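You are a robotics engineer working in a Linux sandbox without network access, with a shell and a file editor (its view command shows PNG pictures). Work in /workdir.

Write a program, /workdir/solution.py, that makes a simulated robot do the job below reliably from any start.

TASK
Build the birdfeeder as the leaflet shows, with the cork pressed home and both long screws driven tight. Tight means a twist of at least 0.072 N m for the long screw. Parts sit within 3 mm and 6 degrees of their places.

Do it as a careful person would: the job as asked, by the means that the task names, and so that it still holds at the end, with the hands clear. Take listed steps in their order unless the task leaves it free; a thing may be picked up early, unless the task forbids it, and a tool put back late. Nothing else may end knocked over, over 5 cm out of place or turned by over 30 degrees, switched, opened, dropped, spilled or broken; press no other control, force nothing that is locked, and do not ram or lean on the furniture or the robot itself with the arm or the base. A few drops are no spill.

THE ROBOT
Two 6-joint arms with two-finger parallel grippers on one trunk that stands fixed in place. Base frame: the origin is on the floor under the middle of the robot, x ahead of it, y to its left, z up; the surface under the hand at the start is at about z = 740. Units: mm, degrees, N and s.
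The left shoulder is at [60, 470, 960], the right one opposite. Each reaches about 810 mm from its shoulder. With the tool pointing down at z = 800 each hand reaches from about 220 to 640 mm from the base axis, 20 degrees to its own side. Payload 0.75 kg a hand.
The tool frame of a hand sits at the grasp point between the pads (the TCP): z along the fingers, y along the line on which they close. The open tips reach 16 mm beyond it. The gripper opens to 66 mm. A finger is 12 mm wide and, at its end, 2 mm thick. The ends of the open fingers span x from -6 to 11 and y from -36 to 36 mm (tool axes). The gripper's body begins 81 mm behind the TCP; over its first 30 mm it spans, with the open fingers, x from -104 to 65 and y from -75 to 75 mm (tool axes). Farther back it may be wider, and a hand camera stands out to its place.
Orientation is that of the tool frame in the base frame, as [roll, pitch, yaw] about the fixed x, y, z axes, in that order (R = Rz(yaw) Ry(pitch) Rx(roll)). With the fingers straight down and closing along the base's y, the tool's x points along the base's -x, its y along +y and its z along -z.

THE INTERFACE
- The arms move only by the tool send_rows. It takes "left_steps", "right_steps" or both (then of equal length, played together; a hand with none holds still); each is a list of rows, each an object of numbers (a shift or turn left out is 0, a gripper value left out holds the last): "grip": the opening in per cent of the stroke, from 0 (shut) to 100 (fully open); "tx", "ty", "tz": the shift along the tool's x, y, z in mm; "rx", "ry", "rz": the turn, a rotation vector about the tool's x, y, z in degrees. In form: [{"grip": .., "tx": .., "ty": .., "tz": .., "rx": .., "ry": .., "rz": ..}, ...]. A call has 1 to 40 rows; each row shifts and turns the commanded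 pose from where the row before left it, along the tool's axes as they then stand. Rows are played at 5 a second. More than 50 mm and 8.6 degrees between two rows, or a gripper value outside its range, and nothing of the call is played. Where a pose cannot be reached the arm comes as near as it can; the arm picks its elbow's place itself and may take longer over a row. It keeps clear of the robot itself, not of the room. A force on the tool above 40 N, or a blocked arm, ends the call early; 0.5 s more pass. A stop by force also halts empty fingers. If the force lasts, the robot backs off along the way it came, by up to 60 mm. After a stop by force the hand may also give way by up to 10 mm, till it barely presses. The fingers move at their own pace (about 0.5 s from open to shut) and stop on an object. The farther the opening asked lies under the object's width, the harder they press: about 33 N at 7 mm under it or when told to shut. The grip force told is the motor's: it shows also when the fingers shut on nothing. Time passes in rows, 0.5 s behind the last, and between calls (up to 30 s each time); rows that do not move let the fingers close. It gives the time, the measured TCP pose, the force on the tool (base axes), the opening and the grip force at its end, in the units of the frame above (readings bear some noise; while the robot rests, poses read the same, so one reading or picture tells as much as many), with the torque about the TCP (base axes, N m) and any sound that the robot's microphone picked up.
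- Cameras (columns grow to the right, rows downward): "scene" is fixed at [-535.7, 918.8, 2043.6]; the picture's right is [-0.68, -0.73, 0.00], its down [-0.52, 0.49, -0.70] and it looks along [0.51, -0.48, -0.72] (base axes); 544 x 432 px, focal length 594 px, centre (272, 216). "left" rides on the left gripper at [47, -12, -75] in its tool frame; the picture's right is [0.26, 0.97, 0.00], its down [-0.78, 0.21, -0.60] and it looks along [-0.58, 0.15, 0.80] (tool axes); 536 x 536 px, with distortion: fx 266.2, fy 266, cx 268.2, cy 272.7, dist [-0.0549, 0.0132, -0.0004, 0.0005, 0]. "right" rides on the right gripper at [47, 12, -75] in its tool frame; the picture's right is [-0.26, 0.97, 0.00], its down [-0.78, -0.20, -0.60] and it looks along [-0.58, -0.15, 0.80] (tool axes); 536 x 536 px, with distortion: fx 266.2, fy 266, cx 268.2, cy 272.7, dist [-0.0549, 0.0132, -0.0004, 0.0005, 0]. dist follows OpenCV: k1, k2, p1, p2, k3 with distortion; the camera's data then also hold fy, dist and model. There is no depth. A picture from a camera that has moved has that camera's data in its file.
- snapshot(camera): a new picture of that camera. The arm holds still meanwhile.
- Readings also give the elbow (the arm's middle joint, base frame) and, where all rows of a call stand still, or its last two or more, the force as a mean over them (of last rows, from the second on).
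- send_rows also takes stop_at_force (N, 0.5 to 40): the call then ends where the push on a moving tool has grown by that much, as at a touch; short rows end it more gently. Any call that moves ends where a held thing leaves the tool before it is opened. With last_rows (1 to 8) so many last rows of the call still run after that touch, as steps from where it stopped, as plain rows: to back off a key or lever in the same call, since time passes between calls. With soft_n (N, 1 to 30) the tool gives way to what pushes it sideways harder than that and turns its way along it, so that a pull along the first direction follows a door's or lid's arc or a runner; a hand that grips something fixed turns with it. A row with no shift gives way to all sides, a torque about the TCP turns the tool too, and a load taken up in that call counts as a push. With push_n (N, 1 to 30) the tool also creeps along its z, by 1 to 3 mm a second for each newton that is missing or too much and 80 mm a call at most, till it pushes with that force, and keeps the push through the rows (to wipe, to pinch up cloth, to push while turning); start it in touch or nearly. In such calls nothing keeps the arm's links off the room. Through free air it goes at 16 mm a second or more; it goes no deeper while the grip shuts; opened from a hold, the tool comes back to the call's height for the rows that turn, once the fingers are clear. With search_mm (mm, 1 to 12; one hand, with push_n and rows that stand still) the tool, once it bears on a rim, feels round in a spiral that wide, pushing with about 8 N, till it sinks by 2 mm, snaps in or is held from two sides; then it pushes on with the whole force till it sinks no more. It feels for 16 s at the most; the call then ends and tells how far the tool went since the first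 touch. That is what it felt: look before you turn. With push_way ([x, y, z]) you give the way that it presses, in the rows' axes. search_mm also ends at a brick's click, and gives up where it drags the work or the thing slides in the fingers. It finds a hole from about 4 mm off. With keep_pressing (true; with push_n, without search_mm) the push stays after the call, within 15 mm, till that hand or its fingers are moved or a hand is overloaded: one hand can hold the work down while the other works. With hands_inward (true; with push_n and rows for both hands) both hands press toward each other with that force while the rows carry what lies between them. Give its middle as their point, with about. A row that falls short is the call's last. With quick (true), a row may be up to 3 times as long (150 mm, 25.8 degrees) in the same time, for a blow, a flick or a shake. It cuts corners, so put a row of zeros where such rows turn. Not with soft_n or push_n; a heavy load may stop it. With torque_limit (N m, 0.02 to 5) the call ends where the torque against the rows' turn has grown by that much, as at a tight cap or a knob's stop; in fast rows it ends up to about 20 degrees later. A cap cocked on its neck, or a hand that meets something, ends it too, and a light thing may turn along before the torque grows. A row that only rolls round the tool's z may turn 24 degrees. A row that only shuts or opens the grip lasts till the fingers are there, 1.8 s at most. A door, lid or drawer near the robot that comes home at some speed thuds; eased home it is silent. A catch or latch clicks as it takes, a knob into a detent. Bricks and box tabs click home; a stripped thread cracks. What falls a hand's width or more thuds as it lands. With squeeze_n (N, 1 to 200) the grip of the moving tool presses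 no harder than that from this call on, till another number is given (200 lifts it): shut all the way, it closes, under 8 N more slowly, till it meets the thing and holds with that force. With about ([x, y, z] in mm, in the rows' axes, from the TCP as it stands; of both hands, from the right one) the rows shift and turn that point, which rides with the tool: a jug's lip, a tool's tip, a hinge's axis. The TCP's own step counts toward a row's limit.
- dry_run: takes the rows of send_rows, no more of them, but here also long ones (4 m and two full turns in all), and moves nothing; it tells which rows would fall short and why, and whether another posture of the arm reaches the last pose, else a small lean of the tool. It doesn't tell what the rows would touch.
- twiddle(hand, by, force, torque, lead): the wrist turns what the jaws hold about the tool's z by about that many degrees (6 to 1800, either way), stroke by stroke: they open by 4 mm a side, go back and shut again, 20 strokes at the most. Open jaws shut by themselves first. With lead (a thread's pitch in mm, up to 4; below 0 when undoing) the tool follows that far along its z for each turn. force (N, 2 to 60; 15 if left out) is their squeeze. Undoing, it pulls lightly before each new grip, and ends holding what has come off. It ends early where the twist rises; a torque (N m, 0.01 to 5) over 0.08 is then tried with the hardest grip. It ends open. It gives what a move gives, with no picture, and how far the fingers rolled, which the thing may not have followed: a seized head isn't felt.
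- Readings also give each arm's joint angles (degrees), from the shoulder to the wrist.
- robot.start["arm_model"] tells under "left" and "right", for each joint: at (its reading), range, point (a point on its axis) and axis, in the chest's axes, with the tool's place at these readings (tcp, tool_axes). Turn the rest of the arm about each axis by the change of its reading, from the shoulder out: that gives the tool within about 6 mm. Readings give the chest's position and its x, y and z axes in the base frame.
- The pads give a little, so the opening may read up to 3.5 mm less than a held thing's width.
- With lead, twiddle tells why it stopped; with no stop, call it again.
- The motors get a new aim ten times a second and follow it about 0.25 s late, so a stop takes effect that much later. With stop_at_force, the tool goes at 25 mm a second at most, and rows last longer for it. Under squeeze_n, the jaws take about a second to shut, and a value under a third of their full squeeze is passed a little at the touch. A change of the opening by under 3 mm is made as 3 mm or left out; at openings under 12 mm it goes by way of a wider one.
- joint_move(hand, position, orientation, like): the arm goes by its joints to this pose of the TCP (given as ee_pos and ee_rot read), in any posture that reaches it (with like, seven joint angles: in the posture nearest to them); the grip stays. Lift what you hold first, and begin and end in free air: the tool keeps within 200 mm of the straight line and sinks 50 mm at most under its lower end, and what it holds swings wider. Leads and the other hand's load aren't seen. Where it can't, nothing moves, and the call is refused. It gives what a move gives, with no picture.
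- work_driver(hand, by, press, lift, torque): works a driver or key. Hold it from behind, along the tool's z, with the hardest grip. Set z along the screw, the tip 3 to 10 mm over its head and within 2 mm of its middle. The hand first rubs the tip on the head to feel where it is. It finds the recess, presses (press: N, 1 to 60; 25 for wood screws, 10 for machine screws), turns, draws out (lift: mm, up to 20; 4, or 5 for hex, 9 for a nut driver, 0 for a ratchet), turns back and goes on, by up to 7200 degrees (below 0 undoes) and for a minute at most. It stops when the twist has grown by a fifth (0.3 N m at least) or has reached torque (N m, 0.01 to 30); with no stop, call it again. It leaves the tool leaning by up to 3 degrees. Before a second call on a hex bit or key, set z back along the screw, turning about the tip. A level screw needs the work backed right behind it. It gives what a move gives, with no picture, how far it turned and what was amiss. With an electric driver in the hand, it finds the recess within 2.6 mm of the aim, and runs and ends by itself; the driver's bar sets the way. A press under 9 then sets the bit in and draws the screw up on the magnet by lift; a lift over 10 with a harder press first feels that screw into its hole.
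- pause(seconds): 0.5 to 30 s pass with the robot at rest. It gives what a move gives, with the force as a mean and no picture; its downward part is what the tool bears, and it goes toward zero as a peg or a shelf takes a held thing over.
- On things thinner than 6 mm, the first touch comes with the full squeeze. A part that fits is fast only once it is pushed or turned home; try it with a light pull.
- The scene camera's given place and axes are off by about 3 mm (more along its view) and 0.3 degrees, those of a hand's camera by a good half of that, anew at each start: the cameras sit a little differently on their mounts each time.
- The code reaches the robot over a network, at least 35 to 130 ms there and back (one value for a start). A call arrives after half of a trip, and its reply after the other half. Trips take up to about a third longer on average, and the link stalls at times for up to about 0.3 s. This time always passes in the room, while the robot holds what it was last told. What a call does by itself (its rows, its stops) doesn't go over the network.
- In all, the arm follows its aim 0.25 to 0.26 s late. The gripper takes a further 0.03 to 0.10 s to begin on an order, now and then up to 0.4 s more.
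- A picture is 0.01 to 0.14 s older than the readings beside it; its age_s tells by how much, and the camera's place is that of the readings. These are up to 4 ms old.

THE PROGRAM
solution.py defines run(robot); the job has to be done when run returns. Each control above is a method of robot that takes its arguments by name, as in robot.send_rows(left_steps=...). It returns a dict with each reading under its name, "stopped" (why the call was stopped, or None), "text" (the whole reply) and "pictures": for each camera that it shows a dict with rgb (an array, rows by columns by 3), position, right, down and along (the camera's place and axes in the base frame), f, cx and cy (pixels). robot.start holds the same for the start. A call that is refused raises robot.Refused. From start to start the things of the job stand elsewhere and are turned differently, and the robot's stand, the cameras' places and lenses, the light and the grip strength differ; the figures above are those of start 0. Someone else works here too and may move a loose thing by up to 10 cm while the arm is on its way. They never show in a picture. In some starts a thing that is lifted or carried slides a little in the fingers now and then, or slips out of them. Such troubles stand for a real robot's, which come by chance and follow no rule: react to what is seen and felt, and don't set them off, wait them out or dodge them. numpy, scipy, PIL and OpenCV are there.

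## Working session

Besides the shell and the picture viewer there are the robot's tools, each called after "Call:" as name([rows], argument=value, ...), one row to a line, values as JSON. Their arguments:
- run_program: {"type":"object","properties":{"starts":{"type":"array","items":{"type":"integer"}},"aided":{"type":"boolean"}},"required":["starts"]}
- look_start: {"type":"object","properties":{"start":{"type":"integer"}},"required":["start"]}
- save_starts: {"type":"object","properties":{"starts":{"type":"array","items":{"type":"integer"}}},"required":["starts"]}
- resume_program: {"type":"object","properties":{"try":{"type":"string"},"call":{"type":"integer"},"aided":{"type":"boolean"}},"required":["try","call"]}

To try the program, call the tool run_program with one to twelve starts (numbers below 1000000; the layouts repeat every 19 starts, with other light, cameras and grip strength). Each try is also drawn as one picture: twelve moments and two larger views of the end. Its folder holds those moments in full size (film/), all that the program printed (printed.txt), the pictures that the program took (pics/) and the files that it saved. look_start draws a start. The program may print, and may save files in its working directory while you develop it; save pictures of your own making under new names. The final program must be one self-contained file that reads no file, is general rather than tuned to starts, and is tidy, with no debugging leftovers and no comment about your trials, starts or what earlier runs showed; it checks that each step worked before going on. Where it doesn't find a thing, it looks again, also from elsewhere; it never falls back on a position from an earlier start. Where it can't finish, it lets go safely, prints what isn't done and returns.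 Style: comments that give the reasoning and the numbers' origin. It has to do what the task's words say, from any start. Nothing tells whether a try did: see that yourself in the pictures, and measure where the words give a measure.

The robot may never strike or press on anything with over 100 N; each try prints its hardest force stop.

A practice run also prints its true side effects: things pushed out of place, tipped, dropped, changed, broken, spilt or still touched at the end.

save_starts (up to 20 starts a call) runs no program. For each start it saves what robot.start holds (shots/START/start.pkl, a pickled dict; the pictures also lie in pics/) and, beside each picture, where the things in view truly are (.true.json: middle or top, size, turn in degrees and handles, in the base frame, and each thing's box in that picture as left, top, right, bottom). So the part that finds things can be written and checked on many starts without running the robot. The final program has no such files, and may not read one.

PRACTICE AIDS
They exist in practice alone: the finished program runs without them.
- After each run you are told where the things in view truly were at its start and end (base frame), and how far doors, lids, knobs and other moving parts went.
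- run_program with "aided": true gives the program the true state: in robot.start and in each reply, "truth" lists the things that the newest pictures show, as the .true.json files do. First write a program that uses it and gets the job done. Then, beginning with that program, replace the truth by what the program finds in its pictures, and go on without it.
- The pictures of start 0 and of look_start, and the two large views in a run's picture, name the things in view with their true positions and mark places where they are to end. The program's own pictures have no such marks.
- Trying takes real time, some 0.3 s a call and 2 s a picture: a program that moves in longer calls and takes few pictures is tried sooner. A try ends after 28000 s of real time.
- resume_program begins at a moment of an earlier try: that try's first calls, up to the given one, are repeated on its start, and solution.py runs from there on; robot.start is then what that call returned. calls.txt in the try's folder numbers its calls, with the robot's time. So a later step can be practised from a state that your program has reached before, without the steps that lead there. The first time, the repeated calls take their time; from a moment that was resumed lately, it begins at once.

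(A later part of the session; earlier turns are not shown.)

```bash
cd /workdir && cat src/i_find.py src/j_survey.py
```

```text
# ----------------------------------------------------------------------------
# Finding things. Edges and colours of several views are laid on level planes over the table: at a
# thing's own height the views agree. Its pattern is then slid and turned over these planes.
# ----------------------------------------------------------------------------
CELL, STOREY = 3.0, 4.0   # mm between the cells, and between the planes


@functools.lru_cache(None)
def pattern(kind, rest):
    """In a resting pose: points of the level edges seen from above with their tangents, points inside the
    thing, and points around it."""
    shape, T, random = kind.shape, kind.rests[rest], np.random.default_rng(0)
    eye = apply(inv(T), (0, 0, 5000))
    rows = shape.edges(eye)
    rows = rows[~shape.hides(eye, rows[:, :3] + unit(eye) + 0.2 * (rows[:, 6:9] + rows[:, 9:12]))]
    points, tangents = apply(T, rows[:, :3]), rows[:, 3:6] @ T[:3, :3].T
    level = random.permutation(np.flatnonzero(np.abs(tangents[:, 2]) < 0.5))[:110]
    cloud = shape.middle + (shape.half + 12) * random.uniform(-1, 1, (40000, 3))
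    placed = apply(T, cloud)
    placed[:, 2] = np.rint(placed[:, 2] / (2 * STOREY)) * 2 * STOREY
    depth = np.where(placed[:, 2] > 0, shape.distance(apply(inv(T), placed)), np.inf)
    return points[level], tangents[level], placed[depth < -1.2][:30], placed[(depth > 7) & (depth < 12)][:30]


class Chart:
    """The evidence of some views for things whose middle lies between the corners low and high. What the
    known solids cover counts as unseen, so that nothing is found twice."""

    def __init__(self, views, low, high, known=(), reach=125.0, blur=2.0):
        self.views, self.blur, self.rim = views, blur, int(reach / CELL)
        self.low = np.array(low, float)
        self.size = 4 * ((np.array(high) - self.low) // (4 * CELL)).astype(int) + 4
        self.corner, self.extent = self.low - self.rim * CELL, self.size + 2 * self.rim
        self.cameras, self.free, self.memory, rows = [view.pose() for view in views], [], {}, []
        for view, T in zip(views, self.cameras):
            blocked = view.blocked.copy()
            for shape, at in known:
                for prism in shape.prisms:
                    points = apply(inv(T) @ at, prism.corners)
                    if points[:, 2].max() > 10:
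                        view.cover(blocked, points)
            self.free.append(1 - blocked)
            pixel, ray, onward, clear = view.edgels
            ray, onward = ray @ T[:3, :3].T, onward @ T[:3, :3].T
            use = (ray[:, 2] < -0.25) & (blocked[pixel] == 0)
            run = ray[use, :2] / -ray[use, 2:]
            step = onward[use, :2] / -onward[use, 2:] - run
            angle, length = 2 * np.arctan2(step[:, 1], step[:, 0]), np.linalg.norm(step, axis=1) * clear[use]
            rows.append(np.float32(np.c_[np.tile(T[:3, 3], (len(run), 1)), run, length * np.cos(angle), length * np.sin(angle)]))
        self.edgels = np.vstack(rows)

    @staticmethod
    def trust(drop, run):
        """The weight of a sight that runs so far sideways for each millimetre that it drops."""
        return (drop > 20) * np.minimum(330 / np.maximum(drop, 20), 1.2) ** 2 / (1 + (run ** 2).sum(1)) ** 1.5

    def lay_out(self, images, z):
        """The weighted sum of an image for each view over a plane. Every fourth cell is projected."""
        if ('sights', z) not in self.memory:
            coarse = -(-self.extent // 4)
            grid = self.corner + CELL * (4 * np.stack(np.indices(coarse), -1).reshape(-1, 2) + 1.5)
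            self.memory['sights', z] = sights = []
            for view, T in zip(self.views, self.cameras):
                drop, points = T[2, 3] - TABLE - z, apply(inv(T), np.c_[grid, np.full(len(grid), TABLE + z)])
                weight = self.trust(drop, (grid - T[:2, 3]) / max(drop, 20)) * (points[:, 2] > 10)
                sights.append([part.astype(np.float32).reshape(*coarse, -1) for part in (view.lens.project(points), weight)])
        total = 0
        for image, free, sight in zip(images, self.free, self.memory['sights', z]):
            pixels, weight = (cv2.resize(part, None, fx=4, fy=4) for part in sight)
            total = total + weight * cv2.remap(np.float32(image * free), pixels, None, cv2.INTER_LINEAR)
        return total[:self.extent[0], :self.extent[1]]

    def plane(self, name, z):
        """'seen': the sum of the views' weights. 'edges': two planes, for the cosine and the sine of twice
        an edge's heading, in which clutter cancels. Any other name: the share of that colour."""
        if (name, z) in self.memory:
            return self.memory[name, z]
        if name == 'seen':
            plane = self.lay_out([1] * len(self.views), z) + 0.12
        elif name == 'edges':
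            eye, run, drop = self.edgels[:, :2], self.edgels[:, 3:5], self.edgels[:, 2] - TABLE - z
            cell = np.rint((eye + run * drop[:, None] - self.corner) / CELL).astype(int)
            inside = ((cell >= 0) & (cell < self.extent)).all(1)
            weight = (self.trust(drop, run) * drop)[inside] * 2.5 * self.blur / CELL ** 2
            sums = [np.bincount(cell[inside] @ (self.extent[1], 1), weight * part, self.extent.prod())
                    for part in self.edgels[inside, 5:].T]
            plane = np.array([cv2.GaussianBlur(part.reshape(self.extent), (0, 0), self.blur / CELL) for part in sums])
            plane /= self.plane('seen', 2 * STOREY * round(z / (2 * STOREY)))
            plane = (plane / np.sqrt(0.3 + (plane ** 2).sum(0))).astype(np.float32)
        else:
            plane = self.lay_out([view.colours[name] for view in self.views], z) / 255 / self.plane('seen', z)
        self.memory[name, z] = plane
        return plane

    def scores(self, kind, rest, yaw):
        def add(total, plane, point, share):
            i, j = np.clip(np.rint(point[:2] / CELL).astype(int), -self.rim, self.rim) + self.rim
            cv2.scaleAdd(plane[i:i + self.size[0], j:j + self.size[1]], share, total, total)

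        points, tangents, inside, around = (p @ turn(EZ, yaw).T for p in pattern(kind, rest))
        edge, colour = np.zeros((2, *self.size), np.float32)
        for point, tangent in zip(points, tangents):
            angle = 2 * math.atan2(tangent[1], tangent[0])
            for plane, share in zip(self.plane('edges', STOREY * round(point[2] / STOREY)), (math.cos(angle), math.sin(angle))):
                add(edge, plane, point, share / len(points))
        for cloud, share in ((inside, 1), (around, -0.5)):
            for point in cloud:
                add(colour, self.plane(kind.colour, point[2]), point, share / len(cloud))
        return np.maximum(edge, 0) * np.maximum(colour, 0)

    def places(self, kind, count, yaws=(0, 180)):
        """The likeliest poses, best first, with their scores. The yaw goes in steps of 5 mm at the thing's ends."""
        yaws = np.arange(yaws[0], min(yaws[0] + kind.symmetry, yaws[1]), min(15, 300 / kind.shape.half[:2].max()))
        tries = list(itertools.product(range(len(kind.rests)), yaws))
        best, which = np.zeros(self.size, np.float32), np.zeros(self.size, int)
        for k, (rest, yaw) in enumerate(tries):
            score = self.scores(kind, rest, yaw)
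            which[score > best] = k
            best = np.maximum(best, score)
        peaks = np.argwhere((best == cv2.dilate(best, np.ones((9, 9)))) & (best > 0.005))
        found = []
        for peak in peaks[np.argsort(-best[tuple(peaks.T)])][:count]:
            rest, yaw = tries[which[tuple(peak)]]
            found.append((flat(*self.low + CELL * peak, TABLE, yaw) @ kind.rests[rest], best[tuple(peak)]))
        return found


# ----------------------------------------------------------------------------
# The survey: views from above, which calibrate the arms on the base and cover the table.
# ----------------------------------------------------------------------------
LOW, HIGH = (170, -500), (750, 590)   # the corners of the table's part that is within reach
CELLS = np.array([(x, y, TABLE + 15.0) for x in range(LOW[0] + 10, HIGH[0], 25) for y in range(LOW[1], HIGH[1], 25)])
# Large and plain things first: each hides its own edges from the search for the next.
STOCK = ((LEAFLET, 1), (ROOF, 1), (DRIVER, 1), (DRIVER_BLOCK, 1), (SCREW_BLOCK, 1), (PERCH_RACK, 1), (GABLE, 2), (WEDGE, 1),
         (PANE_RACK, 1), (PERCH, 2), (CORK, 1), (HANGER, 1))


def lying(kind, mm, degrees):
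    """The deviations of a thing that rests on the table; a round one has no yaw to be unsure of."""
    return spread((mm, mm, 0.2), (0.1, 0.1, degrees if kind.symmetry > 15 else 0.1))


class Survey:
    def __init__(self, bench):
        self.bench, self.views, self.base = bench, [], None
        self.seen = np.zeros(len(CELLS))
        self.outlooks = {hand: self.draw_outlooks(hand) for hand in bench.hands}

    def draw_outlooks(self, hand):
        """Viewpoints drawn at random high over the hand's side: joints, how well each cell shows, camera."""
        space, random, found = Space(hand, UNSEEN), np.random.default_rng(1), []
        point = Viewpoint(hand, hand.q, OPENING)
        while len(found) < 400:
            x, y, z, yaw, pitch, roll = random.uniform((200, -20, 1010, -130, -25, -20), (560, 560, 1090, 130, 35, 20))
            point.q = hand.joints_for(pose((x, y * hand.side, z), facing(yaw, pitch, roll)), margin=12)
            if point.q is not None and point.q[4] > 25 and abs(point.q[3]) < 70 and space.room(point.q, OPENING) >= BERTH:
                found.append((point.q, self.quality(point), point.pose()))
        return found

    @staticmethod
    def quality(point):
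        """For each cell: 1 where a millimetre of it covers 0.6 pixels or more."""
        T = point.pose()
        sight = CELLS - T[:3, 3]
        density = point.lens.focal[0] ** 2 * -sight[:, 2] / np.linalg.norm(sight, axis=1) ** 3
        return np.minimum(density / 0.6 ** 2, 1) * point.shows(apply(inv(T), CELLS))

    def view_from(self, hand, merit):
        """Takes a picture from the outlook of most merit for the way there. None is used twice."""
        outlooks = self.outlooks[hand]
        outlooks.sort(key=lambda outlook: merit(*outlook) / (1 + np.abs(outlook[0] - hand.q).max() / 250))
        q = outlooks.pop()[0]
        self.bench.make_way(hand, [q])
        self.bench.travel(hand, q, OPENING)
        self.views.append(self.bench.snap(hand))
        self.seen += self.quality(self.views[-1])
        return self.views[-1]

    def calibrate(self, hand):
        """Four views of the base from unlike postures. Till then the camera may be 6 degrees off, so the
        base is searched for in each picture anew."""
        point, postures = Viewpoint(hand, hand.q, OPENING), []
        middle = np.linalg.norm(CELLS[:, :2] - (460, 20), axis=1) < 200

        def merit(q, cells, camera):
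            if self.base is None:
                return np.minimum(cells, np.maximum(1.2 - self.seen, 0.1))[middle].sum()
            points = apply(inv(camera) @ self.base.T, BASE.shape.wire[::20])
            unlike = min([80] + [np.linalg.norm((q - p) * (1, 1, 1, 1.5, 1.5, 0.5)) for p in postures])
            return point.shows(points).mean() ** 3 / np.linalg.norm(points.mean(0)) * unlike

        for _ in range(9):
            if self.sight_base(self.view_from(hand, merit)):
                postures.append(hand.q)
            if len(postures) == 4:
                return
        raise Trouble(f'the {hand.name} camera did not find the base')

    def sight_base(self, view):
        centre, span = (np.array([460, 20]), 200) if self.base is None else (self.base.T[:2, 3], 110)
        for T, _ in Chart([view], centre - span, centre + span, blur=4).places(BASE, 2):
            guess, doubt = inv(view.pose()) @ T, np.diag(spread(20, 5) ** 2)
            match = view.match(BASE.shape, guess, doubt, search=12)
            if match and match.support > 0.55 and match.length > 600:
                if self.base is None:
                    self.base = self.bench.add(BASE, T, lying(BASE, 30, 10))
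                elif np.linalg.norm((T - self.base.T)[:2, 3]) > 45:
                    self.base.put(None, T, lying(BASE, 30, 10))
                turned = abs(wrap(yaw_of(T) - yaw_of(self.base.T))) > 90
                return self.bench.absorb([view], self.base, match.T @ flat(0, 0, 0, 180 * turned)) > 0
        return False

    def cover(self, hand, wanted, worth):
        """More views while one brings that many cells nearer to what is wanted of each."""
        def gain(q, cells, camera):
            return np.minimum(cells, np.maximum(wanted - self.seen, 0)).sum()

        while max(gain(*outlook) for outlook in self.outlooks[hand]) > worth:
            view = self.view_from(hand, gain)
            if self.base.parent is None and not self.base.lost:
                self.bench.absorb([view], self.base)

    def examine(self, kind, T, thing=None):
        """The support that the four best views give to a thing near that pose, and the pose that they fit."""
        sights = []
        for view in self.views:
            expected, screens = inv(view.pose()) @ T, self.bench.screens(view, thing)[:-1]
            rows = view.visible(kind.shape, expected, screens, stride=4)
            if len(rows) > 3:
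                sights.append((Edges(view.lens, rows, expected, 4 * kind.shape.step).share.sum(), view, expected, screens))
        shown, due, twist = 1e-6, 100.0, np.zeros(6)
        for _, view, expected, screens in sorted(sights, key=lambda sight: -sight[0])[:4]:
            match = view.match(kind.shape, expected, np.diag(spread((4, 4, 1.5), (0.4, 0.4, 3)) ** 2), screens)
            if match:
                shown, due = shown + match.length, due + match.length / max(match.support, 1e-3)
                twist += match.length * to_twist(inv(expected) @ match.T)
        return shown / due, T @ from_twist(twist / shown * (1, 1, 0, 0, 0, 1))

    def fits_in(self, kind, T):
        """No two things share a place, but for a driver's shaft and the hole in its block."""
        drivers = self.bench.of(DRIVER) if kind is DRIVER_BLOCK else []
        if drivers and np.abs(np.abs(apply(inv(T), drivers[0].pose()[:3, 3])[:2]) - (41.5, 0)).max() > 12:
            return False
        return all(gap(kind.shape, T, thing.shape, thing.pose(), 0) > -3.5
                   for thing in self.bench.things if not thing.missing() and thing not in drivers)

    def find(self, kind, count, low=LOW, high=HIGH):
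        """Up to that many poses of things of the kind that are not known yet."""
        known = [(thing.shape, thing.pose()) for thing in self.bench.things if not thing.missing()]
        if kind is LEAFLET:
            places = Chart(self.views, (600, -100), (900, 450), known, reach=220).places(kind, 12, (-125, -55))
        else:
            places = Chart(self.views, low, high, known).places(kind, 12)
        turns = (0, 180) if kind is GABLE else (0,)
        rated = []
        for T, score in places:
            # A clear favourite needs no rivals; the leaflet's long edge leaves it free to slide.
            sure = sum(support > 1.5 * kind.least for _, support, _ in rated) >= count
            if score < 0.04 or sure and score < (0.8 if kind is LEAFLET else 0.9) * places[count - 1][1]:
                break
            support, T = max((self.examine(kind, T @ flat(0, 0, 0, yaw)) for yaw in turns), key=lambda fit: fit[0])
            if support > kind.least and self.fits_in(kind, T):
                rated.append((score * support ** 2, support, T))
        found = []
        for merit, support, T in sorted(rated, key=lambda rating: -rating[0]):
            note('find', kind.name, merit / support ** 2, support, T[:3, 3], yaw_of(T))  # DEV
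            if all(gap(kind.shape, T, kind.shape, other, 0) >= 0 and np.linalg.norm((T - other)[:3, 3]) > 10 for other in found):
                found.append(T)
        return found[:count]

    def fill(self, holder):
        """Racks and blocks tell where their contents stand; the close look before a grasp confirms it."""
        add = self.bench.add
        if holder.kind is PANE_RACK:
            for s in SIGNS:
                add(PANE, pose((0, s * 30, 7.8)), spread((2, 0.5, 0.3), (1, 0.1, 0.3)), holder)
        elif holder.kind is SCREW_BLOCK:
            for s in SIGNS:
                add(SCREW, pose((s * 25, 0, 6)), spread(0.4, (0.25, 0.25, 0.1)), holder)
        elif holder.kind is DRIVER_BLOCK:
            driver, = self.bench.of(DRIVER)
            x = math.copysign(41.5, apply(inv(holder.T), driver.T[:3, 3])[0])
            driver.put(holder, pose((x, 0, 6)), spread(1, (0.7, 0.7, 3)))
            add(HAND_DRIVER, pose((-x, 0, 0)), spread(1, 1), holder)

    def take_stock(self):
        """Finds everything; while something is missing the table is covered more densely."""
        bench = self.bench
        bench.park(bench.right)
        for wanted in (1.8, 3.0, 4.2):
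            for hand in bench.hands:
                if wanted < 2:
                    self.calibrate(hand)
                self.cover(hand, wanted * (CELLS[:, 1] > (0 if hand is bench.left else -np.inf)), 25)
                bench.park(hand)
            for kind, count in STOCK:
                if len(bench.of(kind)) < count and (kind is not DRIVER_BLOCK or bench.of(DRIVER)):
                    for T in self.find(kind, count - len(bench.of(kind))):
                        self.fill(bench.add(kind, T, lying(kind, 3, 2)))
            missing = [kind.name for kind, count in STOCK if len(bench.of(kind)) < count]
            if not missing:
                bench.unseen, self.views = [], []
                return
        raise Trouble('not found: ' + ', '.join(missing))

    def find_again(self, thing):
        """Looks for a thing that did not show where it was thought to be: there and around first, then everywhere."""
        last, bench = thing.pose()[:2, 3], self.bench
        self.views, self.seen = [], np.zeros(len(CELLS))
        for reach, wanted in ((170, 1.8), (300, 2.5), (1200, 3.0)):
            near = np.abs(CELLS[:, :2] - last).max(1) < reach
            for hand in sorted(bench.hands, key=lambda hand: -hand.side * last[1]):
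                if hand.held is None:
                    self.cover(hand, wanted * near, 0.08 * min(near.sum(), 300))
            thing.lost = False
            support, T = self.examine(thing.kind, thing.pose(), thing)
            note('still', thing.kind.name, support)  # DEV
            if support > 1.2 * thing.kind.least:
                thing.T = thing.T @ inv(thing.pose()) @ T
                bench.belief.loosen(thing.block, lying(thing.kind, 2, 2))
                return
            thing.lost = True
            for T in self.find(thing.kind, 1, np.maximum(last - reach, LOW), np.minimum(last + reach, HIGH)):
                thing.put(None, T, lying(thing.kind, 3, 2))
                thing.lost = False
                return
        raise Trouble(f'the {thing.kind.name} is lost')
```

```bash
cd /workdir && cat src/k_plan.py
```

```text
# ----------------------------------------------------------------------------
# Plans: which hand takes a thing by which grasp, so that it can also put it in its place.
# ----------------------------------------------------------------------------
HOVER = 22.0   # mm over the entry at which a carried part is first measured
LOOK = 55.0    # mm farther back than just clear, from where a thing is first looked at


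class Grasp:
    """T: the tool in the thing's frame; the fingers meet it at the point, `beyond` mm behind their ends.
    size: its width there. depth: how far the fingers must draw back to be clear of it. A flat thing
    that is taken askew is held by two edges only: that does for setting it aside, not for seating it."""

    def __init__(self, point, yaw, pitch, roll, size, opening, depth, cost=0.0, beyond=0.0, round_=False):
        self.contact = TIP - beyond * EZ
        self.T = pose(point, facing(yaw, pitch, roll)) @ pose(-self.contact)
        self.size, self.opening, self.depth = size, opening, depth / math.cos(pitch * DEG)
        self.cost = cost + (pitch / 28) ** 2 + (roll / (16 if round_ else 6)) ** 2
        self.rough = abs(roll) > 6 and not round_

    def holds(self, width):
        """The opening reads up to 3.5 mm less than a held thing's width."""
        return max(self.size - (12 if self.rough else 4.5), 0.6) < width < self.size + 3


@functools.lru_cache(None)
def grasps(kind):
    """The fingers' ends are 10 mm wide, so a pitched hand is raised by 5 mm times the pitch's sine."""
    def both(*values):
        return sorted({s * value for value in values for s in SIGNS})

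    def sin(degrees):
        return abs(math.sin(degrees * DEG))

    each, around = itertools.product, range(0, 360, 30)
    if kind is BASE:
        walls = [((x, s * 71), 0) for x in (-45, 0, 45) for s in SIGNS] + [((s * 106, y), 90) for y in (-30, 30) for s in SIGNS]
        return [Grasp((*at, 18.5 + 5 * sin(pitch)), yaw + flip, pitch, 0, 8, 22, 18)
                for (at, yaw), flip, pitch in each(walls, (0, 180), both(0, 15, 30))]
    if kind is WEDGE:
        return [Grasp((0, 0, max(7.3, 1.5 + 27.5 * sin(roll)) + 5 * sin(pitch)), yaw, pitch, roll, 40, 52, 34)
                for yaw, pitch, roll in each((0, 180), both(0, 10, 20, 30, 40), both(0, 4, 8, 18, 26, 32))]
    if kind is PERCH:
        # The lower finger must stay off the table, which leaves less of it beyond the perch's axis.
        return [Grasp((0, 0, 0), yaw, pitch, roll, 12, opening, 18, round_=True,
                      beyond=min(3.5, 5.3 - (opening / 2 + 1.5) * sin(roll) - 5 * sin(pitch)))
                for yaw, pitch, roll in each((0, 180), both(0, 12, 24), both(0, 8, 16, 24)) for opening in [24 - abs(roll) / 4]]
    if kind is GABLE:
        return [Grasp((0, 0, 76), yaw, pitch, roll, 18, 36, 33)
                for yaw, pitch, roll in each((90, 270), both(0, 10, 20, 30), both(0, 5))]
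    if kind is PANE:
        return [Grasp((0, 0, 50), yaw, pitch, 0, 3, 20, 27) for yaw, pitch in each((0, 180), both(0, 15, 30))]
    if kind is ROOF:
        return [Grasp((0, 0, 32 + 5 * sin(pitch)), yaw, pitch, roll, 44, 58, 19)
                for yaw, pitch, roll in each((0, 180), both(0, 12, 24, 34), both(0, 4))]
    if kind is CORK:
        return [Grasp((0, 0, 13.5 + 5 * sin(pitch)), yaw, pitch, 0, 34, 50, 19)
                for yaw, pitch in each(around, both(0, 12, 24, 36))]
    if kind is HANGER:
        # By the ring's faces; or by its rim, which lets the hand lean across the hanger.
        return ([Grasp((0, 0, 39.5 + 5 * sin(pitch)), yaw, pitch, 0, 4.8, 22, 31)
                 for yaw, pitch in each((0, 180), both(0, 12, 24, 36, 45))]
                + [Grasp((0, 0, 49.7), yaw, pitch, 0, 25, 40, 28, cost=3, beyond=7)
                   for yaw, pitch in each((90, 270), both(12, 24, 36, 45))])
    if kind is SCREW:
        # From the side, under the head, so that the pads hold the shaft itself.
        return [Grasp((0, 0, 108), yaw, pitch, 0, 4, 24, 22, cost=-2, beyond=7) for yaw, pitch in each(around, both(40, 55))]
    # The driver, from behind and by its pads.
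    return [Grasp((0, 0, 138), 90 * s, 0, 0, 42, 64, 90) for s in SIGNS]


def likenesses(kind):
    """The turns of a thing that make no difference to it."""
    if kind is PERCH:
        return [pose(axes=turn(EZ, yaw) @ turn(EX, roll)) for yaw in (0, 180) for roll in range(-32, 33, 8)]
    return [flat(0, 0, 0, yaw) for yaw in range(0, 360, max(kind.symmetry, 30))]


class Goal:
    """Where a thing is let go: `short` mm over the pose T, after it has come down by `entry`.
    seat: that place in the base's frame, if it is one of the feeder's. kept: a tool is not let go there."""

    def __init__(self, T, entry, seat=None, likeness=np.eye(4), short=0.0, cost=0.0, kept=False):
        self.T, self.entry, self.seat, self.likeness, self.short = T, entry, seat, likeness, short
        self.cost, self.kept = cost, kept


def strain(hand, T):
    """A cost for a stretched arm, which sags, and for a wrist near straight or far rolled, which swings."""
    span = np.linalg.norm(T[:3, 3] - WRIST * T[:3, 2] - hand.shoulder)
    q = hand.joints_for(T) if span < REACH + 15 else None
    if q is None:
        return math.inf
    return (max(span - 550, 0) / 30) ** 2 + (max(30 - q[4], 0) / 12) ** 2 + (max(abs(q[3]) - 60, 0) / 30) ** 2


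class Planner:
    """For one hand, in the room as it is; the other arm will make way."""

    def __init__(self, bench, hand, thing):
        self.hand, self.thing, self.memory = hand, thing, {}
        self.before, self.after = bench.space(hand, postures=[]), bench.space(hand, [thing], postures=[])

    def crowding(self, space, legs):
        """legs: (tool pose or None, opening, load)."""
        cost = 0.0
        for T, width, load in legs:
            q = None if T is None else self.hand.joints_for(T)
            cost += math.inf if q is None else space.crowding(q, width, load)
            if cost == math.inf:
                break
        return cost

    def taking(self, grasp):
        if grasp not in self.memory:
            hand, T = self.hand, self.thing.pose() @ grasp.T
            self.memory[grasp] = self.crowding(self.before, (
                (T, grasp.opening, ()), (hand.standoff(T, grasp.depth), grasp.opening, ()),
                (hand.standoff(T, grasp.depth + LOOK), OPENING, ())))
            self.memory[grasp] += self.crowding(self.after, [(shifted(T, self.thing.kind.lift * EZ), grasp.size, ())])
        return self.memory[grasp]

    def placing(self, grasp, held, goal):
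        T = shifted(goal.T @ held, goal.short * EZ)
        key = (np.rint(T[:3] * (20, 20, 20, 1)) + 0.0).tobytes()
        if key not in self.memory:
            opening, load = min(grasp.opening, grasp.size + 10), [(self.thing.shape, inv(held))]
            legs = [(T, opening, ()), (shifted(goal.T @ held, (goal.entry + HOVER) * EZ), grasp.size, load)]
            if not goal.kept:
                legs.append((self.hand.standoff(T, grasp.depth + 10), opening, ()))
            self.memory[key] = self.crowding(self.after, legs)
        return self.memory[key]


def plan(bench, thing, goals, limit=40.0):
    """The hand, grasp and goal of least cost, or None. A thing that is held already keeps its grasp."""
    options, holder = [], thing.parent if thing.parent in bench.hands else None
    for hand in [holder] if holder else bench.hands:
        planner = Planner(bench, hand, thing)
        for grasp in [hand.grasp] if holder else grasps(thing.kind):
            held = inv(thing.T) if holder else grasp.T
            cost = 0 if holder else grasp.cost + strain(hand, thing.pose() @ grasp.T)
            for goal in goals if cost < limit else ():
                if goal.seat is None or not grasp.rough:
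                    hover = shifted(goal.T @ held, (goal.entry + HOVER) * EZ)
                    swing = angle_between(hover[:3, 0], (thing.pose() @ held)[:3, 0]) / 400
                    options.append((cost + goal.cost + strain(hand, hover) + swing, planner, grasp, held, goal))
    best = None
    for cost, planner, grasp, held, goal in sorted(options, key=lambda option: option[0]):
        if cost >= limit:
            break
        cost += 0 if holder else planner.taking(grasp)
        if cost < limit:
            cost += planner.placing(grasp, held, goal)
        if cost < limit:
            best, limit = (planner.hand, grasp, goal), cost
    if best: note('plan', thing.kind.name, best[0].name, 'cost', float(limit), 'grasp', tw(inv(DOWN_T) @ best[1].T)[3:], 'goal', best[2].T[:3, 3], yaw_of(best[2].T), best[2].short)  # DEV
    return best


def watch_points(bench, watcher, thing, T, anchor, postures=None):
    """(The doubt in mm that it leaves, joint angles), best first, for each place from which a hand's camera
    shows a thing at the pose T against the anchor that it goes into. If the other hand holds the thing,
    that one will take up the postures, and its own picture counts too."""
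    hand = bench.other(watcher)
    space = bench.space(watcher, postures=postures)
    tool = T @ inv(thing.T) if postures else hand.pose()
    others = [(t.shape, t.pose()) for t in bench.things
              if t is not thing and t is not anchor and np.linalg.norm((t.pose() - T)[:2, 3]) < 280]
    subjects = [(thing.shape, T), (anchor.shape, anchor.pose())]
    # What counts is the end that goes in. But of a screw in its hole only the head shows, at a known height.
    sunk = thing.kind is SCREW and not postures
    corners = apply(T, thing.shape.corners)
    heights = corners[:, 2] * (-1 if sunk else 1)
    foot = corners[heights < heights.min() + 7]
    moves = np.vstack([np.c_[np.eye(3), -skew(point)] * [[1], [1], [0.5]] for point in foot]) / math.sqrt(len(foot))

    def information(point, gripper):
        back, doubt = inv(point.pose()), 0
        for (shape, at), other in zip(subjects, subjects[::-1]):
            rows = point.visible(shape, back @ at, [(s, back @ To) for s, To in others + gripper + [other]], stride=3)
            weight = np.diag((spread((5, 5, 0.1), 0.01) if sunk and shape is thing.shape else spread(5, 5)) ** -2.0)
            if len(rows) > 3:
                edges = Edges(point.lens, rows, back @ at, 3 * shape.step)
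                # Some 0.4 of the edges in sight are found, and too few make no match.
                weight = weight + edges.J.T @ (edges.weights(0.4)[:, None] * edges.J) * (4 * 0.4 * edges.share.sum() > FEWEST)
            doubt = doubt + adjoint(at) @ np.linalg.inv(weight) @ adjoint(at).T
        return np.linalg.inv(doubt)

    own = information(Viewpoint(hand, postures[0], hand.width), []) if postures else 0
    point, camera = Viewpoint(watcher, watcher.q, OPENING), watcher.camera_on_hand()
    # The picture is freest some 12 degrees above its middle.
    sight = camera[:3, :3] @ (0, -math.sin(12 * DEG), math.cos(12 * DEG))
    candidates = [watcher.q] + [
        watcher.joints_for(pose(foot.mean(0) + 10 * EZ, facing(yaw, pitch)) @ pose(-distance * sight - camera[:3, 3]), margin=8)
        for yaw, pitch, distance in itertools.product(range(0, 360, 30), (15, 33, 50), (145, 175) if sunk else (180, 250, 320))]
    rated = []
    for point.q in candidates:
        if point.q is not None and point.q[4] > 15 and space.room(point.q, OPENING, enough=30) >= (30 if postures else BERTH):
            doubt = moves @ np.linalg.inv(own + information(point, [(hand.gripper(), tool)])) @ moves.T
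            effort = 1 + np.abs(point.q - watcher.q).max() / 1000 + 0.15 * (point.q is not watcher.q)
            rated.append(((math.sqrt(np.trace(doubt)) + 0.15) * effort, point.q))
    note('watch', watcher.name, len(rated), np.sort([r[0] for r in rated])[:3])  # DEV
    return sorted(rated, key=lambda rating: rating[0])
```

```bash
cd /workdir && cat src/l_moves.py
```

```text
# ----------------------------------------------------------------------------
# Setting a held part in. Seats leave half a millimetre of play and the arms scatter by more, so a
# part goes in as by hand: tilted and off to one side, one corner first, which then slides to the
# seat's wall and leads the rest. The arm's springiness keeps the forces at a few newtons.
# ----------------------------------------------------------------------------
# For each kind: its long axis, the height below which it is safely in, and its poses over the seat as
# (shift along, shift across at the low end and at the high end, height of each end, roll in degrees).
STROKES = {
    WEDGE: (EX, 3.8, ((3, 2.5, 2.5, 12, 19, 3), (3, 2.5, 2.5, 5.5, 12.5, 3), (-3, 2.5, 2.5, 5.5, 12.5, 3),
                      (-2, 2.5, 2.5, 2, 2, 3), (-1, -3, -3, 2, 2, 3), (0, 0, 0, 0, 0, 0))),
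    PERCH: (EX, 5.0, ((3.5, 0, 0, 13, 22, 0), (3.5, 0, 0, 4, 13, 0), (-3.5, 0, 0, 4, 13, 0), (-2, 0, 0, 1, 2, 0),
                      (0, 0, 0, 0, 0, 0))),
    GABLE: (EY, 3.0, ((3, 2.5, 2.5, 12, 19.5, 3), (3, 2.5, 2.5, 6, 13.5, 3), (3, -3, -3, 5.5, 13, 3),
                      (-3, -1, -1, 5, 12.5, 1.5), (-2, 0, 0, 2, 4, 0), (0, 0, 0, -2, -2, 0))),
    # A gable leans outward under a tenth of a newton and falls back by itself. So each end of a pane is
    # lowered clear of its gable, pushed against the face beside the groove, and swept sideways till the
    # groove falls onto it. The first end pushes its gable 7 mm out of the way to let the second down.
    PANE: (EX, 63.0, ((9, 3.5, 3.5, 78, 92, 0), (9, 3.5, 3.5, 63, 80, 0), (2, 3.5, 3.5, 63, 80, 0), (2, -3.5, 0, 63, 80, 0),
                      (-8, 0, 4, 62, 79, 0), (-8, 0, 4, 60, 62, 0), (-1, 0, 4, 60, 61, 0), (-1, 0, -4, 60, 60, 0),
                      (0, 0, 0, 57, 57, 0))),
}


def offset(T, wanted):
    """How a pose lies against the wanted one: the shift in the room's axes, and the turn in degrees."""
    return T[:3, 3] - wanted[:3, 3], to_twist(T @ inv(wanted))[3:] / DEG


def misfit(shape, T, wanted):
    """The largest shift of the shape's lowest corners, along each of the wanted pose's axes."""
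    foot = shape.corners[shape.corners[:, 2] < shape.corners[:, 2].min() + 7]
    return np.abs(apply(inv(wanted) @ T, foot) - foot).max(0)


class Approach:
    """A held thing over its seat, which is given in the pose that frame() tells; the supports are the
    things that this pose rests on. Where it can, the other hand comes to watch from the side."""

    def __init__(self, handling, hand, goal, frame, supports):
        self.handling, self.hand, self.thing, self.goal = handling, hand, hand.held, goal
        self.frame, self.supports = frame, supports
        bench, watcher = handling.bench, handling.bench.other(hand)
        hover, lowest = self.tool(self.over(goal.entry + HOVER)), self.tool(self.over(goal.short))
        postures = [None if T is None else hand.joints_for(T)
                    for T in (hover, lowest, hand.standoff(lowest, hand.grasp.depth + 45))]
        bench.make_way(hand, postures)
        bench.travel(hand, postures[0])
        T = self.over(goal.entry + 3)
        nearest = min(supports[1:] or supports, key=lambda support: np.linalg.norm((support.pose() - T)[:3, 3]))
        points = watch_points(bench, watcher, self.thing, T, nearest, [q for q in postures if q is not None])
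        self.eyes = [hand, watcher] if bench.visit(watcher, [q for _, q in points[:8]]) else [hand]
        if self.thing.kind is SCREW:
            self.eyes.reverse()  # its own hand's camera looks along the way that it swings
        self.observe()

    def place(self, move=np.eye(4)):
        return self.frame() @ self.goal.seat @ move @ self.goal.likeness

    def over(self, height, aside=(0, 0)):
        return self.place(pose((*aside, height)))

    def tool(self, T):
        return T @ inv(self.thing.T)

    def height(self):
        return (self.thing.pose() - self.place())[2, 3]

    def miss(self, aside=(0, 0)):
        """How far the thing's tip, or the worse of its screw holes, is off its line."""
        points = [(s * GABLE_X * (self.thing.kind in (ROOF, HANGER)), 0, 0) for s in SIGNS]
        return np.linalg.norm((apply(self.thing.pose(), points) - apply(self.over(0, aside), points))[:, :2], axis=1).max()

    def observe(self):
        if self.thing.kind is SCREW:
            # A newton on its tip turns it between the pads, so what was known of it counts for little.
            self.thing.belief.loosen(self.thing.block, self.handling.upset(self.thing))
        seen = self.handling.look(self.eyes, *self.supports, self.thing)
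        note('  off', tw(inv(self.place()) @ self.thing.pose()), 'sd', sds(self.thing.belief.doubt(self.supports[0], self.thing)))  # DEV
        if not seen:
            raise Trouble(f'the {self.thing.kind.name} does not show in the hand')

    def go(self, height, aside=(0, 0), speed=SLOW, touch=True):
        self.hand.go(self.tool(self.over(height, aside)), speed, touch=touch)
        note('  go', height, tw(inv(self.over(height)) @ self.thing.pose()))  # DEV

    def align(self, height, tolerance, aside=(0, 0)):
        """Up to three moves through free air, each of which also improves the hand's trim."""
        for _ in range(3):
            if abs(self.height() - height) < 2.5 and self.miss(aside) < tolerance:
                return
            self.go(height, aside, touch=False)

    def touched(self):
        """After a touch the base may have slid a little."""
        if self.supports[0].kind is BASE:
            self.thing.belief.loosen(self.supports[0].block, lying(BASE, 1.2, 0.6) * (1, 1, 0, 0, 0, 1))
        self.observe()

    def lift_out(self):
        if self.height() < self.goal.entry + 5:
            self.hand.go(shifted(self.hand.pose(), (self.goal.entry + 8 - self.height()) * EZ), STEADY / 2, touch=True)

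    def splay(self):
        """The gables' outward lean in all, in degrees; a pane's end that has missed its groove makes 3.5 or more."""
        return -sum(to_twist(inv(t.seat) @ t.T)[4] for t in self.supports if t.kind is GABLE) / DEG

    def stroke(self, sign):
        axis, _, rows = STROKES[self.thing.kind]
        along, across, length = sign * axis, np.cross(EZ, axis), 2 * self.thing.shape.half @ axis
        poses = []
        for shift, low_y, high_y, low_z, high_z, roll in rows:
            low, high = across * low_y + EZ * low_z, across * high_y + EZ * high_z
            axes = turn(np.cross(along, high - low), 1 / DEG / length) @ turn(np.cross(across, EZ), roll)
            poses.append(self.tool(self.place(pose(shift * along + (low + high) / 2, axes))))
        return poses

    def slide_in(self):
        """Either end may go first: the one that is easier on the arm, and the other after a failure."""
        hand, thing = self.hand, self.thing
        signs = sorted(SIGNS, key=lambda sign: strain(hand, self.stroke(sign)[0]))
        signs = [sign for sign in signs if strain(hand, self.stroke(sign)[0]) < 10] or signs[:1]
        for attempt in range(4):
            sign = signs[attempt % len(signs)]
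            hand.go(self.stroke(sign)[0], STEADY / 2)
            self.observe()
            self.handling.settle(hand, lambda: self.stroke(sign)[0], 1.8, 2)
            hand.trace(self.stroke(sign)[1:])
            self.touched()
            note('  splay', self.splay())  # DEV
            if misfit(thing.shape, thing.pose(), self.over(min(self.height(), 0)))[2] < STROKES[thing.kind][1] and self.splay() < 2:
                return
            self.lift_out()
        raise Trouble(f'the {thing.kind.name} does not go in')

    def lay_on(self):
        """Nothing guides roof and hanger along the ridge, and sliding them would tilt the gables. They are
        set down and lifted again till their holes are within the screws' play, 1.5 mm, of their line."""
        self.go(5, touch=False)
        self.observe()
        for attempt in range(8):
            tolerance = 1.4 + 0.1 * attempt
            self.align(4, tolerance)
            self.go(-2)
            if self.miss() < tolerance:
                self.touched()
                if self.miss() < tolerance + 0.2 and self.height() < 2.5:
                    return
        raise Trouble(f'the {self.thing.kind.name} does not lie true')

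    def peck(self, rim, depths=(5, 11), tolerance=1.2):
        """Lowers a shaft from just over a hole's rim, a short way first: pressed on the rim, the arm springs
        aside. Where it stops, it is lifted and measured again, and later aimed a millimetre off, all round."""
        for attempt in range(8):
            aside = (attempt > 2) * np.array([math.cos(2.4 * attempt), math.sin(2.4 * attempt)])
            self.align(rim + 3, 2.5 * tolerance, aside)
            self.observe()
            self.align(rim + 3, tolerance, aside)
            for depth in depths:
                self.go(rim - depth, aside)
                if self.height() > rim - depth + 3.2:
                    break
            else:
                return
        raise Trouble(f'the {self.thing.kind.name} does not go in')

    def sink(self):
        """The rest of the way down a groove or hole, in steps that keep a jam's force under 25 N."""
        for height in np.linspace(self.height(), self.goal.short, 2 + int((self.height() - self.goal.short) / 25))[1:]:
            self.go(height, speed=STEADY / 2)
            if self.height() > height + 6:
                raise Trouble(f'the {self.thing.kind.name} sticks')

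    def lower(self):
        """If it fails, the thing is drawn straight out again, so that no later move drags the work along."""
        kind, entry = self.thing.kind, self.goal.entry
        try:
            if self.supports[0].kind is not BASE:
                self.peck(entry)
            elif kind in STROKES:
                self.slide_in()
            elif kind is CORK:
                self.peck(entry, (7,), 2.0)
            elif kind is SCREW:
                self.peck(entry)
                # Under hanger and roof comes the gable's rim, which stands true on the base.
                self.frame = self.supports[0].pose
                self.peck(GABLE_HEIGHT)
            else:
                self.lay_on()
            if entry > 10:
                self.sink()
        except Trouble:
            self.lift_out()
            raise


# ----------------------------------------------------------------------------
# Handling: taking a thing, carrying it and letting go, each step checked by eye.
# ----------------------------------------------------------------------------
class Handling:
    def __init__(self, robot):
        self.bench = Bench(robot)
        self.survey = Survey(self.bench)
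        self.belief, self.base = self.bench.belief, None

    def upset(self, thing):
        """The covariance of what may have befallen a thing unnoticed: a slide in the fingers, a tilt in its
        seat, a nudge on the table."""
        if thing.parent in self.bench.hands:
            return scatter_about(inv(thing.T) @ pose(thing.parent.grasp.contact), spread((3, 0.3, 3), (1.5, 5, 1.5)))
        if thing.kind is SCREW and thing.parent is self.base:
            return np.diag(np.square(spread((0.3, 0.3, 6), (0.4, 0.4, 0.1))))
        if thing.kind is SCREW:
            return None  # the block is fixed and holds it straight
        if thing.seat is None:
            return np.diag(np.square(lying(thing.kind, 6, 4) if thing.parent is None else spread(2.5, 2)))
        if thing.kind in (GABLE, ROOF, HANGER):
            return np.diag(np.square(spread(0.3, (0.3, 3, 0.3)) if thing.kind is GABLE else lying(thing.kind, 3, 2)))
        return None

    def look(self, eyes, *things):
        """A picture from each of these hands. What a thing rests in is measured before it; tells whether the
        last thing was seen."""
        views = [self.bench.snap(hand) for hand in eyes]
        order = [carrier for thing in things for carrier in reversed(thing.carriers()) if isinstance(carrier, Thing)]
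        return {thing: self.bench.measure(views, thing, self.upset(thing)) for thing in dict.fromkeys(order)}[things[-1]]

    def review(self, thing, anchor, *others):
        """Looks at a thing from where an empty hand sees it best against the anchor; tells whether it shows."""
        hands = [hand for hand in self.bench.hands if hand.held is None]
        points = {hand: watch_points(self.bench, hand, thing, thing.pose(), anchor)[:8] for hand in hands}
        for hand in sorted(hands, key=lambda hand: points[hand][0][0] if points[hand] else math.inf):
            if self.bench.visit(hand, [q for _, q in points[hand]]) and self.look([hand], anchor, *others, thing):
                return True
        return False

    def settle(self, hand, target, tolerance, tries=3):
        """Small moves till the fingers' ends are within the tolerance of where target() has them."""
        for _ in range(tries):
            error = apply(hand.pose(), TIP) - apply(target(), TIP)
            note('  settle', error)  # DEV
            if np.linalg.norm(error / tolerance) < 1:
                return
            hand.go(target(), SLOW)

    def reach_for(self, hand, thing, grasp):
        """Brings the open fingers round the thing. False if it was not where the plan had it."""
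        planned = thing.pose() @ grasp.T

        def target():
            return thing.pose() @ grasp.T

        def still_there():
            if not self.look([hand], thing):
                thing.lost = True
            shift, turned = offset(target(), planned)
            return not thing.lost and np.linalg.norm(shift) < 14 and np.linalg.norm(turned) < 9

        postures = [hand.joints_for(T) for T in (hand.standoff(planned, grasp.depth + LOOK), planned)]
        self.bench.make_way(hand, postures)
        self.bench.travel(hand, postures[0], OPENING)
        if not still_there():
            return False
        hand.go(hand.standoff(target(), grasp.depth), width=grasp.opening)
        if not still_there():
            return False
        self.settle(hand, lambda: hand.standoff(target(), grasp.depth), (3, 3, 5))
        hand.go(target(), STEADY / 2)
        self.settle(hand, target, (2.5, 2.5, 1.2 if thing.kind in (WEDGE, PERCH, CORK, HANGER) else 2.5))
        return True

    def close_on(self, hand, thing, grasp):
        """The pads centre the thing and turn its faces to theirs."""
        width = hand.open_to(0)
        note('grip', thing.kind.name, width, tw(inv(grasp.T) @ inv(thing.pose()) @ hand.pose()))  # DEV
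        if not grasp.holds(width):
            hand.open_to(grasp.opening)
            thing.lost = True
            raise Trouble(f'the grasp missed the {thing.kind.name}')
        contact = grasp.T @ pose(grasp.contact)
        if thing.parent and thing.parent.kind not in (BASE, ROOF):
            thing.home = thing.parent, thing.T
        thing.pass_to(hand, scatter_about(contact, spread((0.4, 3, 0.4), (3, 0.7, 4))))
        squared = adjoint(inv(contact))
        self.belief.learn(hand, thing, inv(grasp.T), squared.T @ np.diag(spread((30, 0.2, 30), (2, 30, 0.4)) ** -2.0) @ squared)
        hand.held, hand.grasp, thing.seat = thing, grasp, None

    def take(self, hand, thing, grasp):
        if self.reach_for(hand, thing, grasp):
            self.close_on(hand, thing, grasp)
            hand.go(shifted(hand.pose(), thing.kind.lift * EZ), STEADY / 2, touch=True)
            if thing.kind is not SCREW:
                self.look([hand], thing)

    def let_go(self, hand, parent, deviations):
        """The aim is first taken back to where the hand is, or it would spring forward as it opens."""
        thing, grasp = hand.held, hand.grasp
        hand.play([hand.aim_for(hand.q)])
        thing.pass_to(parent, deviations)
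        hand.held = None
        hand.open_to(min(grasp.opening, grasp.size + 10))
        start = hand.pose()
        backs = [hand.standoff(start, grasp.depth + more) for more in (10, 25, 45)]
        hand.go(next((back for back in reversed(backs) if back is not None), None))
        hand.open_to(OPENING)

    def set_down(self, hand, goal):
        """Puts the held thing on the table."""
        thing = hand.held
        postures = [hand.joints_for(shifted(goal.T, height * EZ) @ inv(thing.T)) for height in (HOVER, 0)]
        self.bench.make_way(hand, postures)
        self.bench.travel(hand, postures[0])
        self.look([hand], thing)
        hand.go(shifted(goal.T, -1.5 * EZ) @ inv(thing.T), STEADY / 2, touch=True)
        self.let_go(hand, None, spread(1, 1))
        T = thing.pose()
        thing.put(None, flat(*T[:2, 3], TABLE, yaw_of(T)) @ thing.kind.rests[0], lying(thing.kind, 3, 3))
        thing.lost = not self.look([hand], thing)

    def put_back(self, hand):
        """Stands the held thing in the rack or block that it came from."""
        holder, T = hand.held.home
        Approach(self, hand, Goal(holder.pose() @ T, 2 * holder.shape.half[2] - T[2, 3], T), holder.pose, [holder]).lower()
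        self.let_go(hand, holder, spread(0.6, 0.5))

    def anchors(self, kind):
        """The seated parts that a part of that kind rests on or passes through."""
        kinds = {PANE: [GABLE], ROOF: [GABLE], CORK: [ROOF], HANGER: [ROOF], SCREW: [ROOF, HANGER]}.get(kind, [])
        return [thing for thing in self.bench.things if thing.kind in kinds and thing.seat is not None]

    def feeder(self, kind):
        """The base's pose as it counts for that kind. Roof and hanger lie loose and a little off: the cork
        goes with the roof, hanger and screws midway between all the holes that have to line up."""
        frames = [a.pose() @ inv(a.seat) for a in self.anchors(kind) if a.kind is not GABLE]
        frames += [self.base.pose()] * (kind is not CORK or not frames)
        ends = np.mean([apply(T, [(s * GABLE_X, 0, RIDGE) for s in SIGNS]) for T in frames], 0)
        return flat(*ends.mean(0)[:2], self.base.pose()[2, 3], heading(ends[1] - ends[0]))

    def seat(self, hand, goal):
        """Sets the held part in, lets go, and looks whether it sits. The cork stands proud till it is
        pressed, and a screw till it is driven."""
        thing, kind = hand.held, hand.held.kind
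        approach = Approach(self, hand, goal, lambda: self.feeder(kind), [self.base] + self.anchors(kind))
        approach.lower()
        wanted = inv(self.base.pose()) @ approach.place()
        self.let_go(hand, approach.supports[-1] if kind is CORK else self.base, spread(0.6, 0.5))
        if kind is SCREW:
            thing.put(self.base, shifted(wanted, -EZ), spread((0.3, 0.3, 1.2), (0.4, 0.4, 0.1)))
        elif kind in STROKES:
            thing.put(self.base, wanted, spread((0.4, 0.4, 0.3), 0.3))
        seen = self.look(approach.eyes, *approach.supports, thing) or self.review(thing, approach.supports[-1], *approach.supports)
        miss = misfit(thing.shape, thing.pose(), approach.place())
        note('seated?', thing.kind.name, miss, tw(inv(self.base.pose() @ goal.seat @ goal.likeness) @ thing.pose()))  # DEV
        if not seen:
            thing.lost = True
        elif (miss < {CORK: (3, 3, 11), SCREW: (3, 3, 18)}.get(kind, 2.5)).all() and (kind is not PANE or approach.splay() < 2.5):
            thing.seat = goal.seat @ goal.likeness
```

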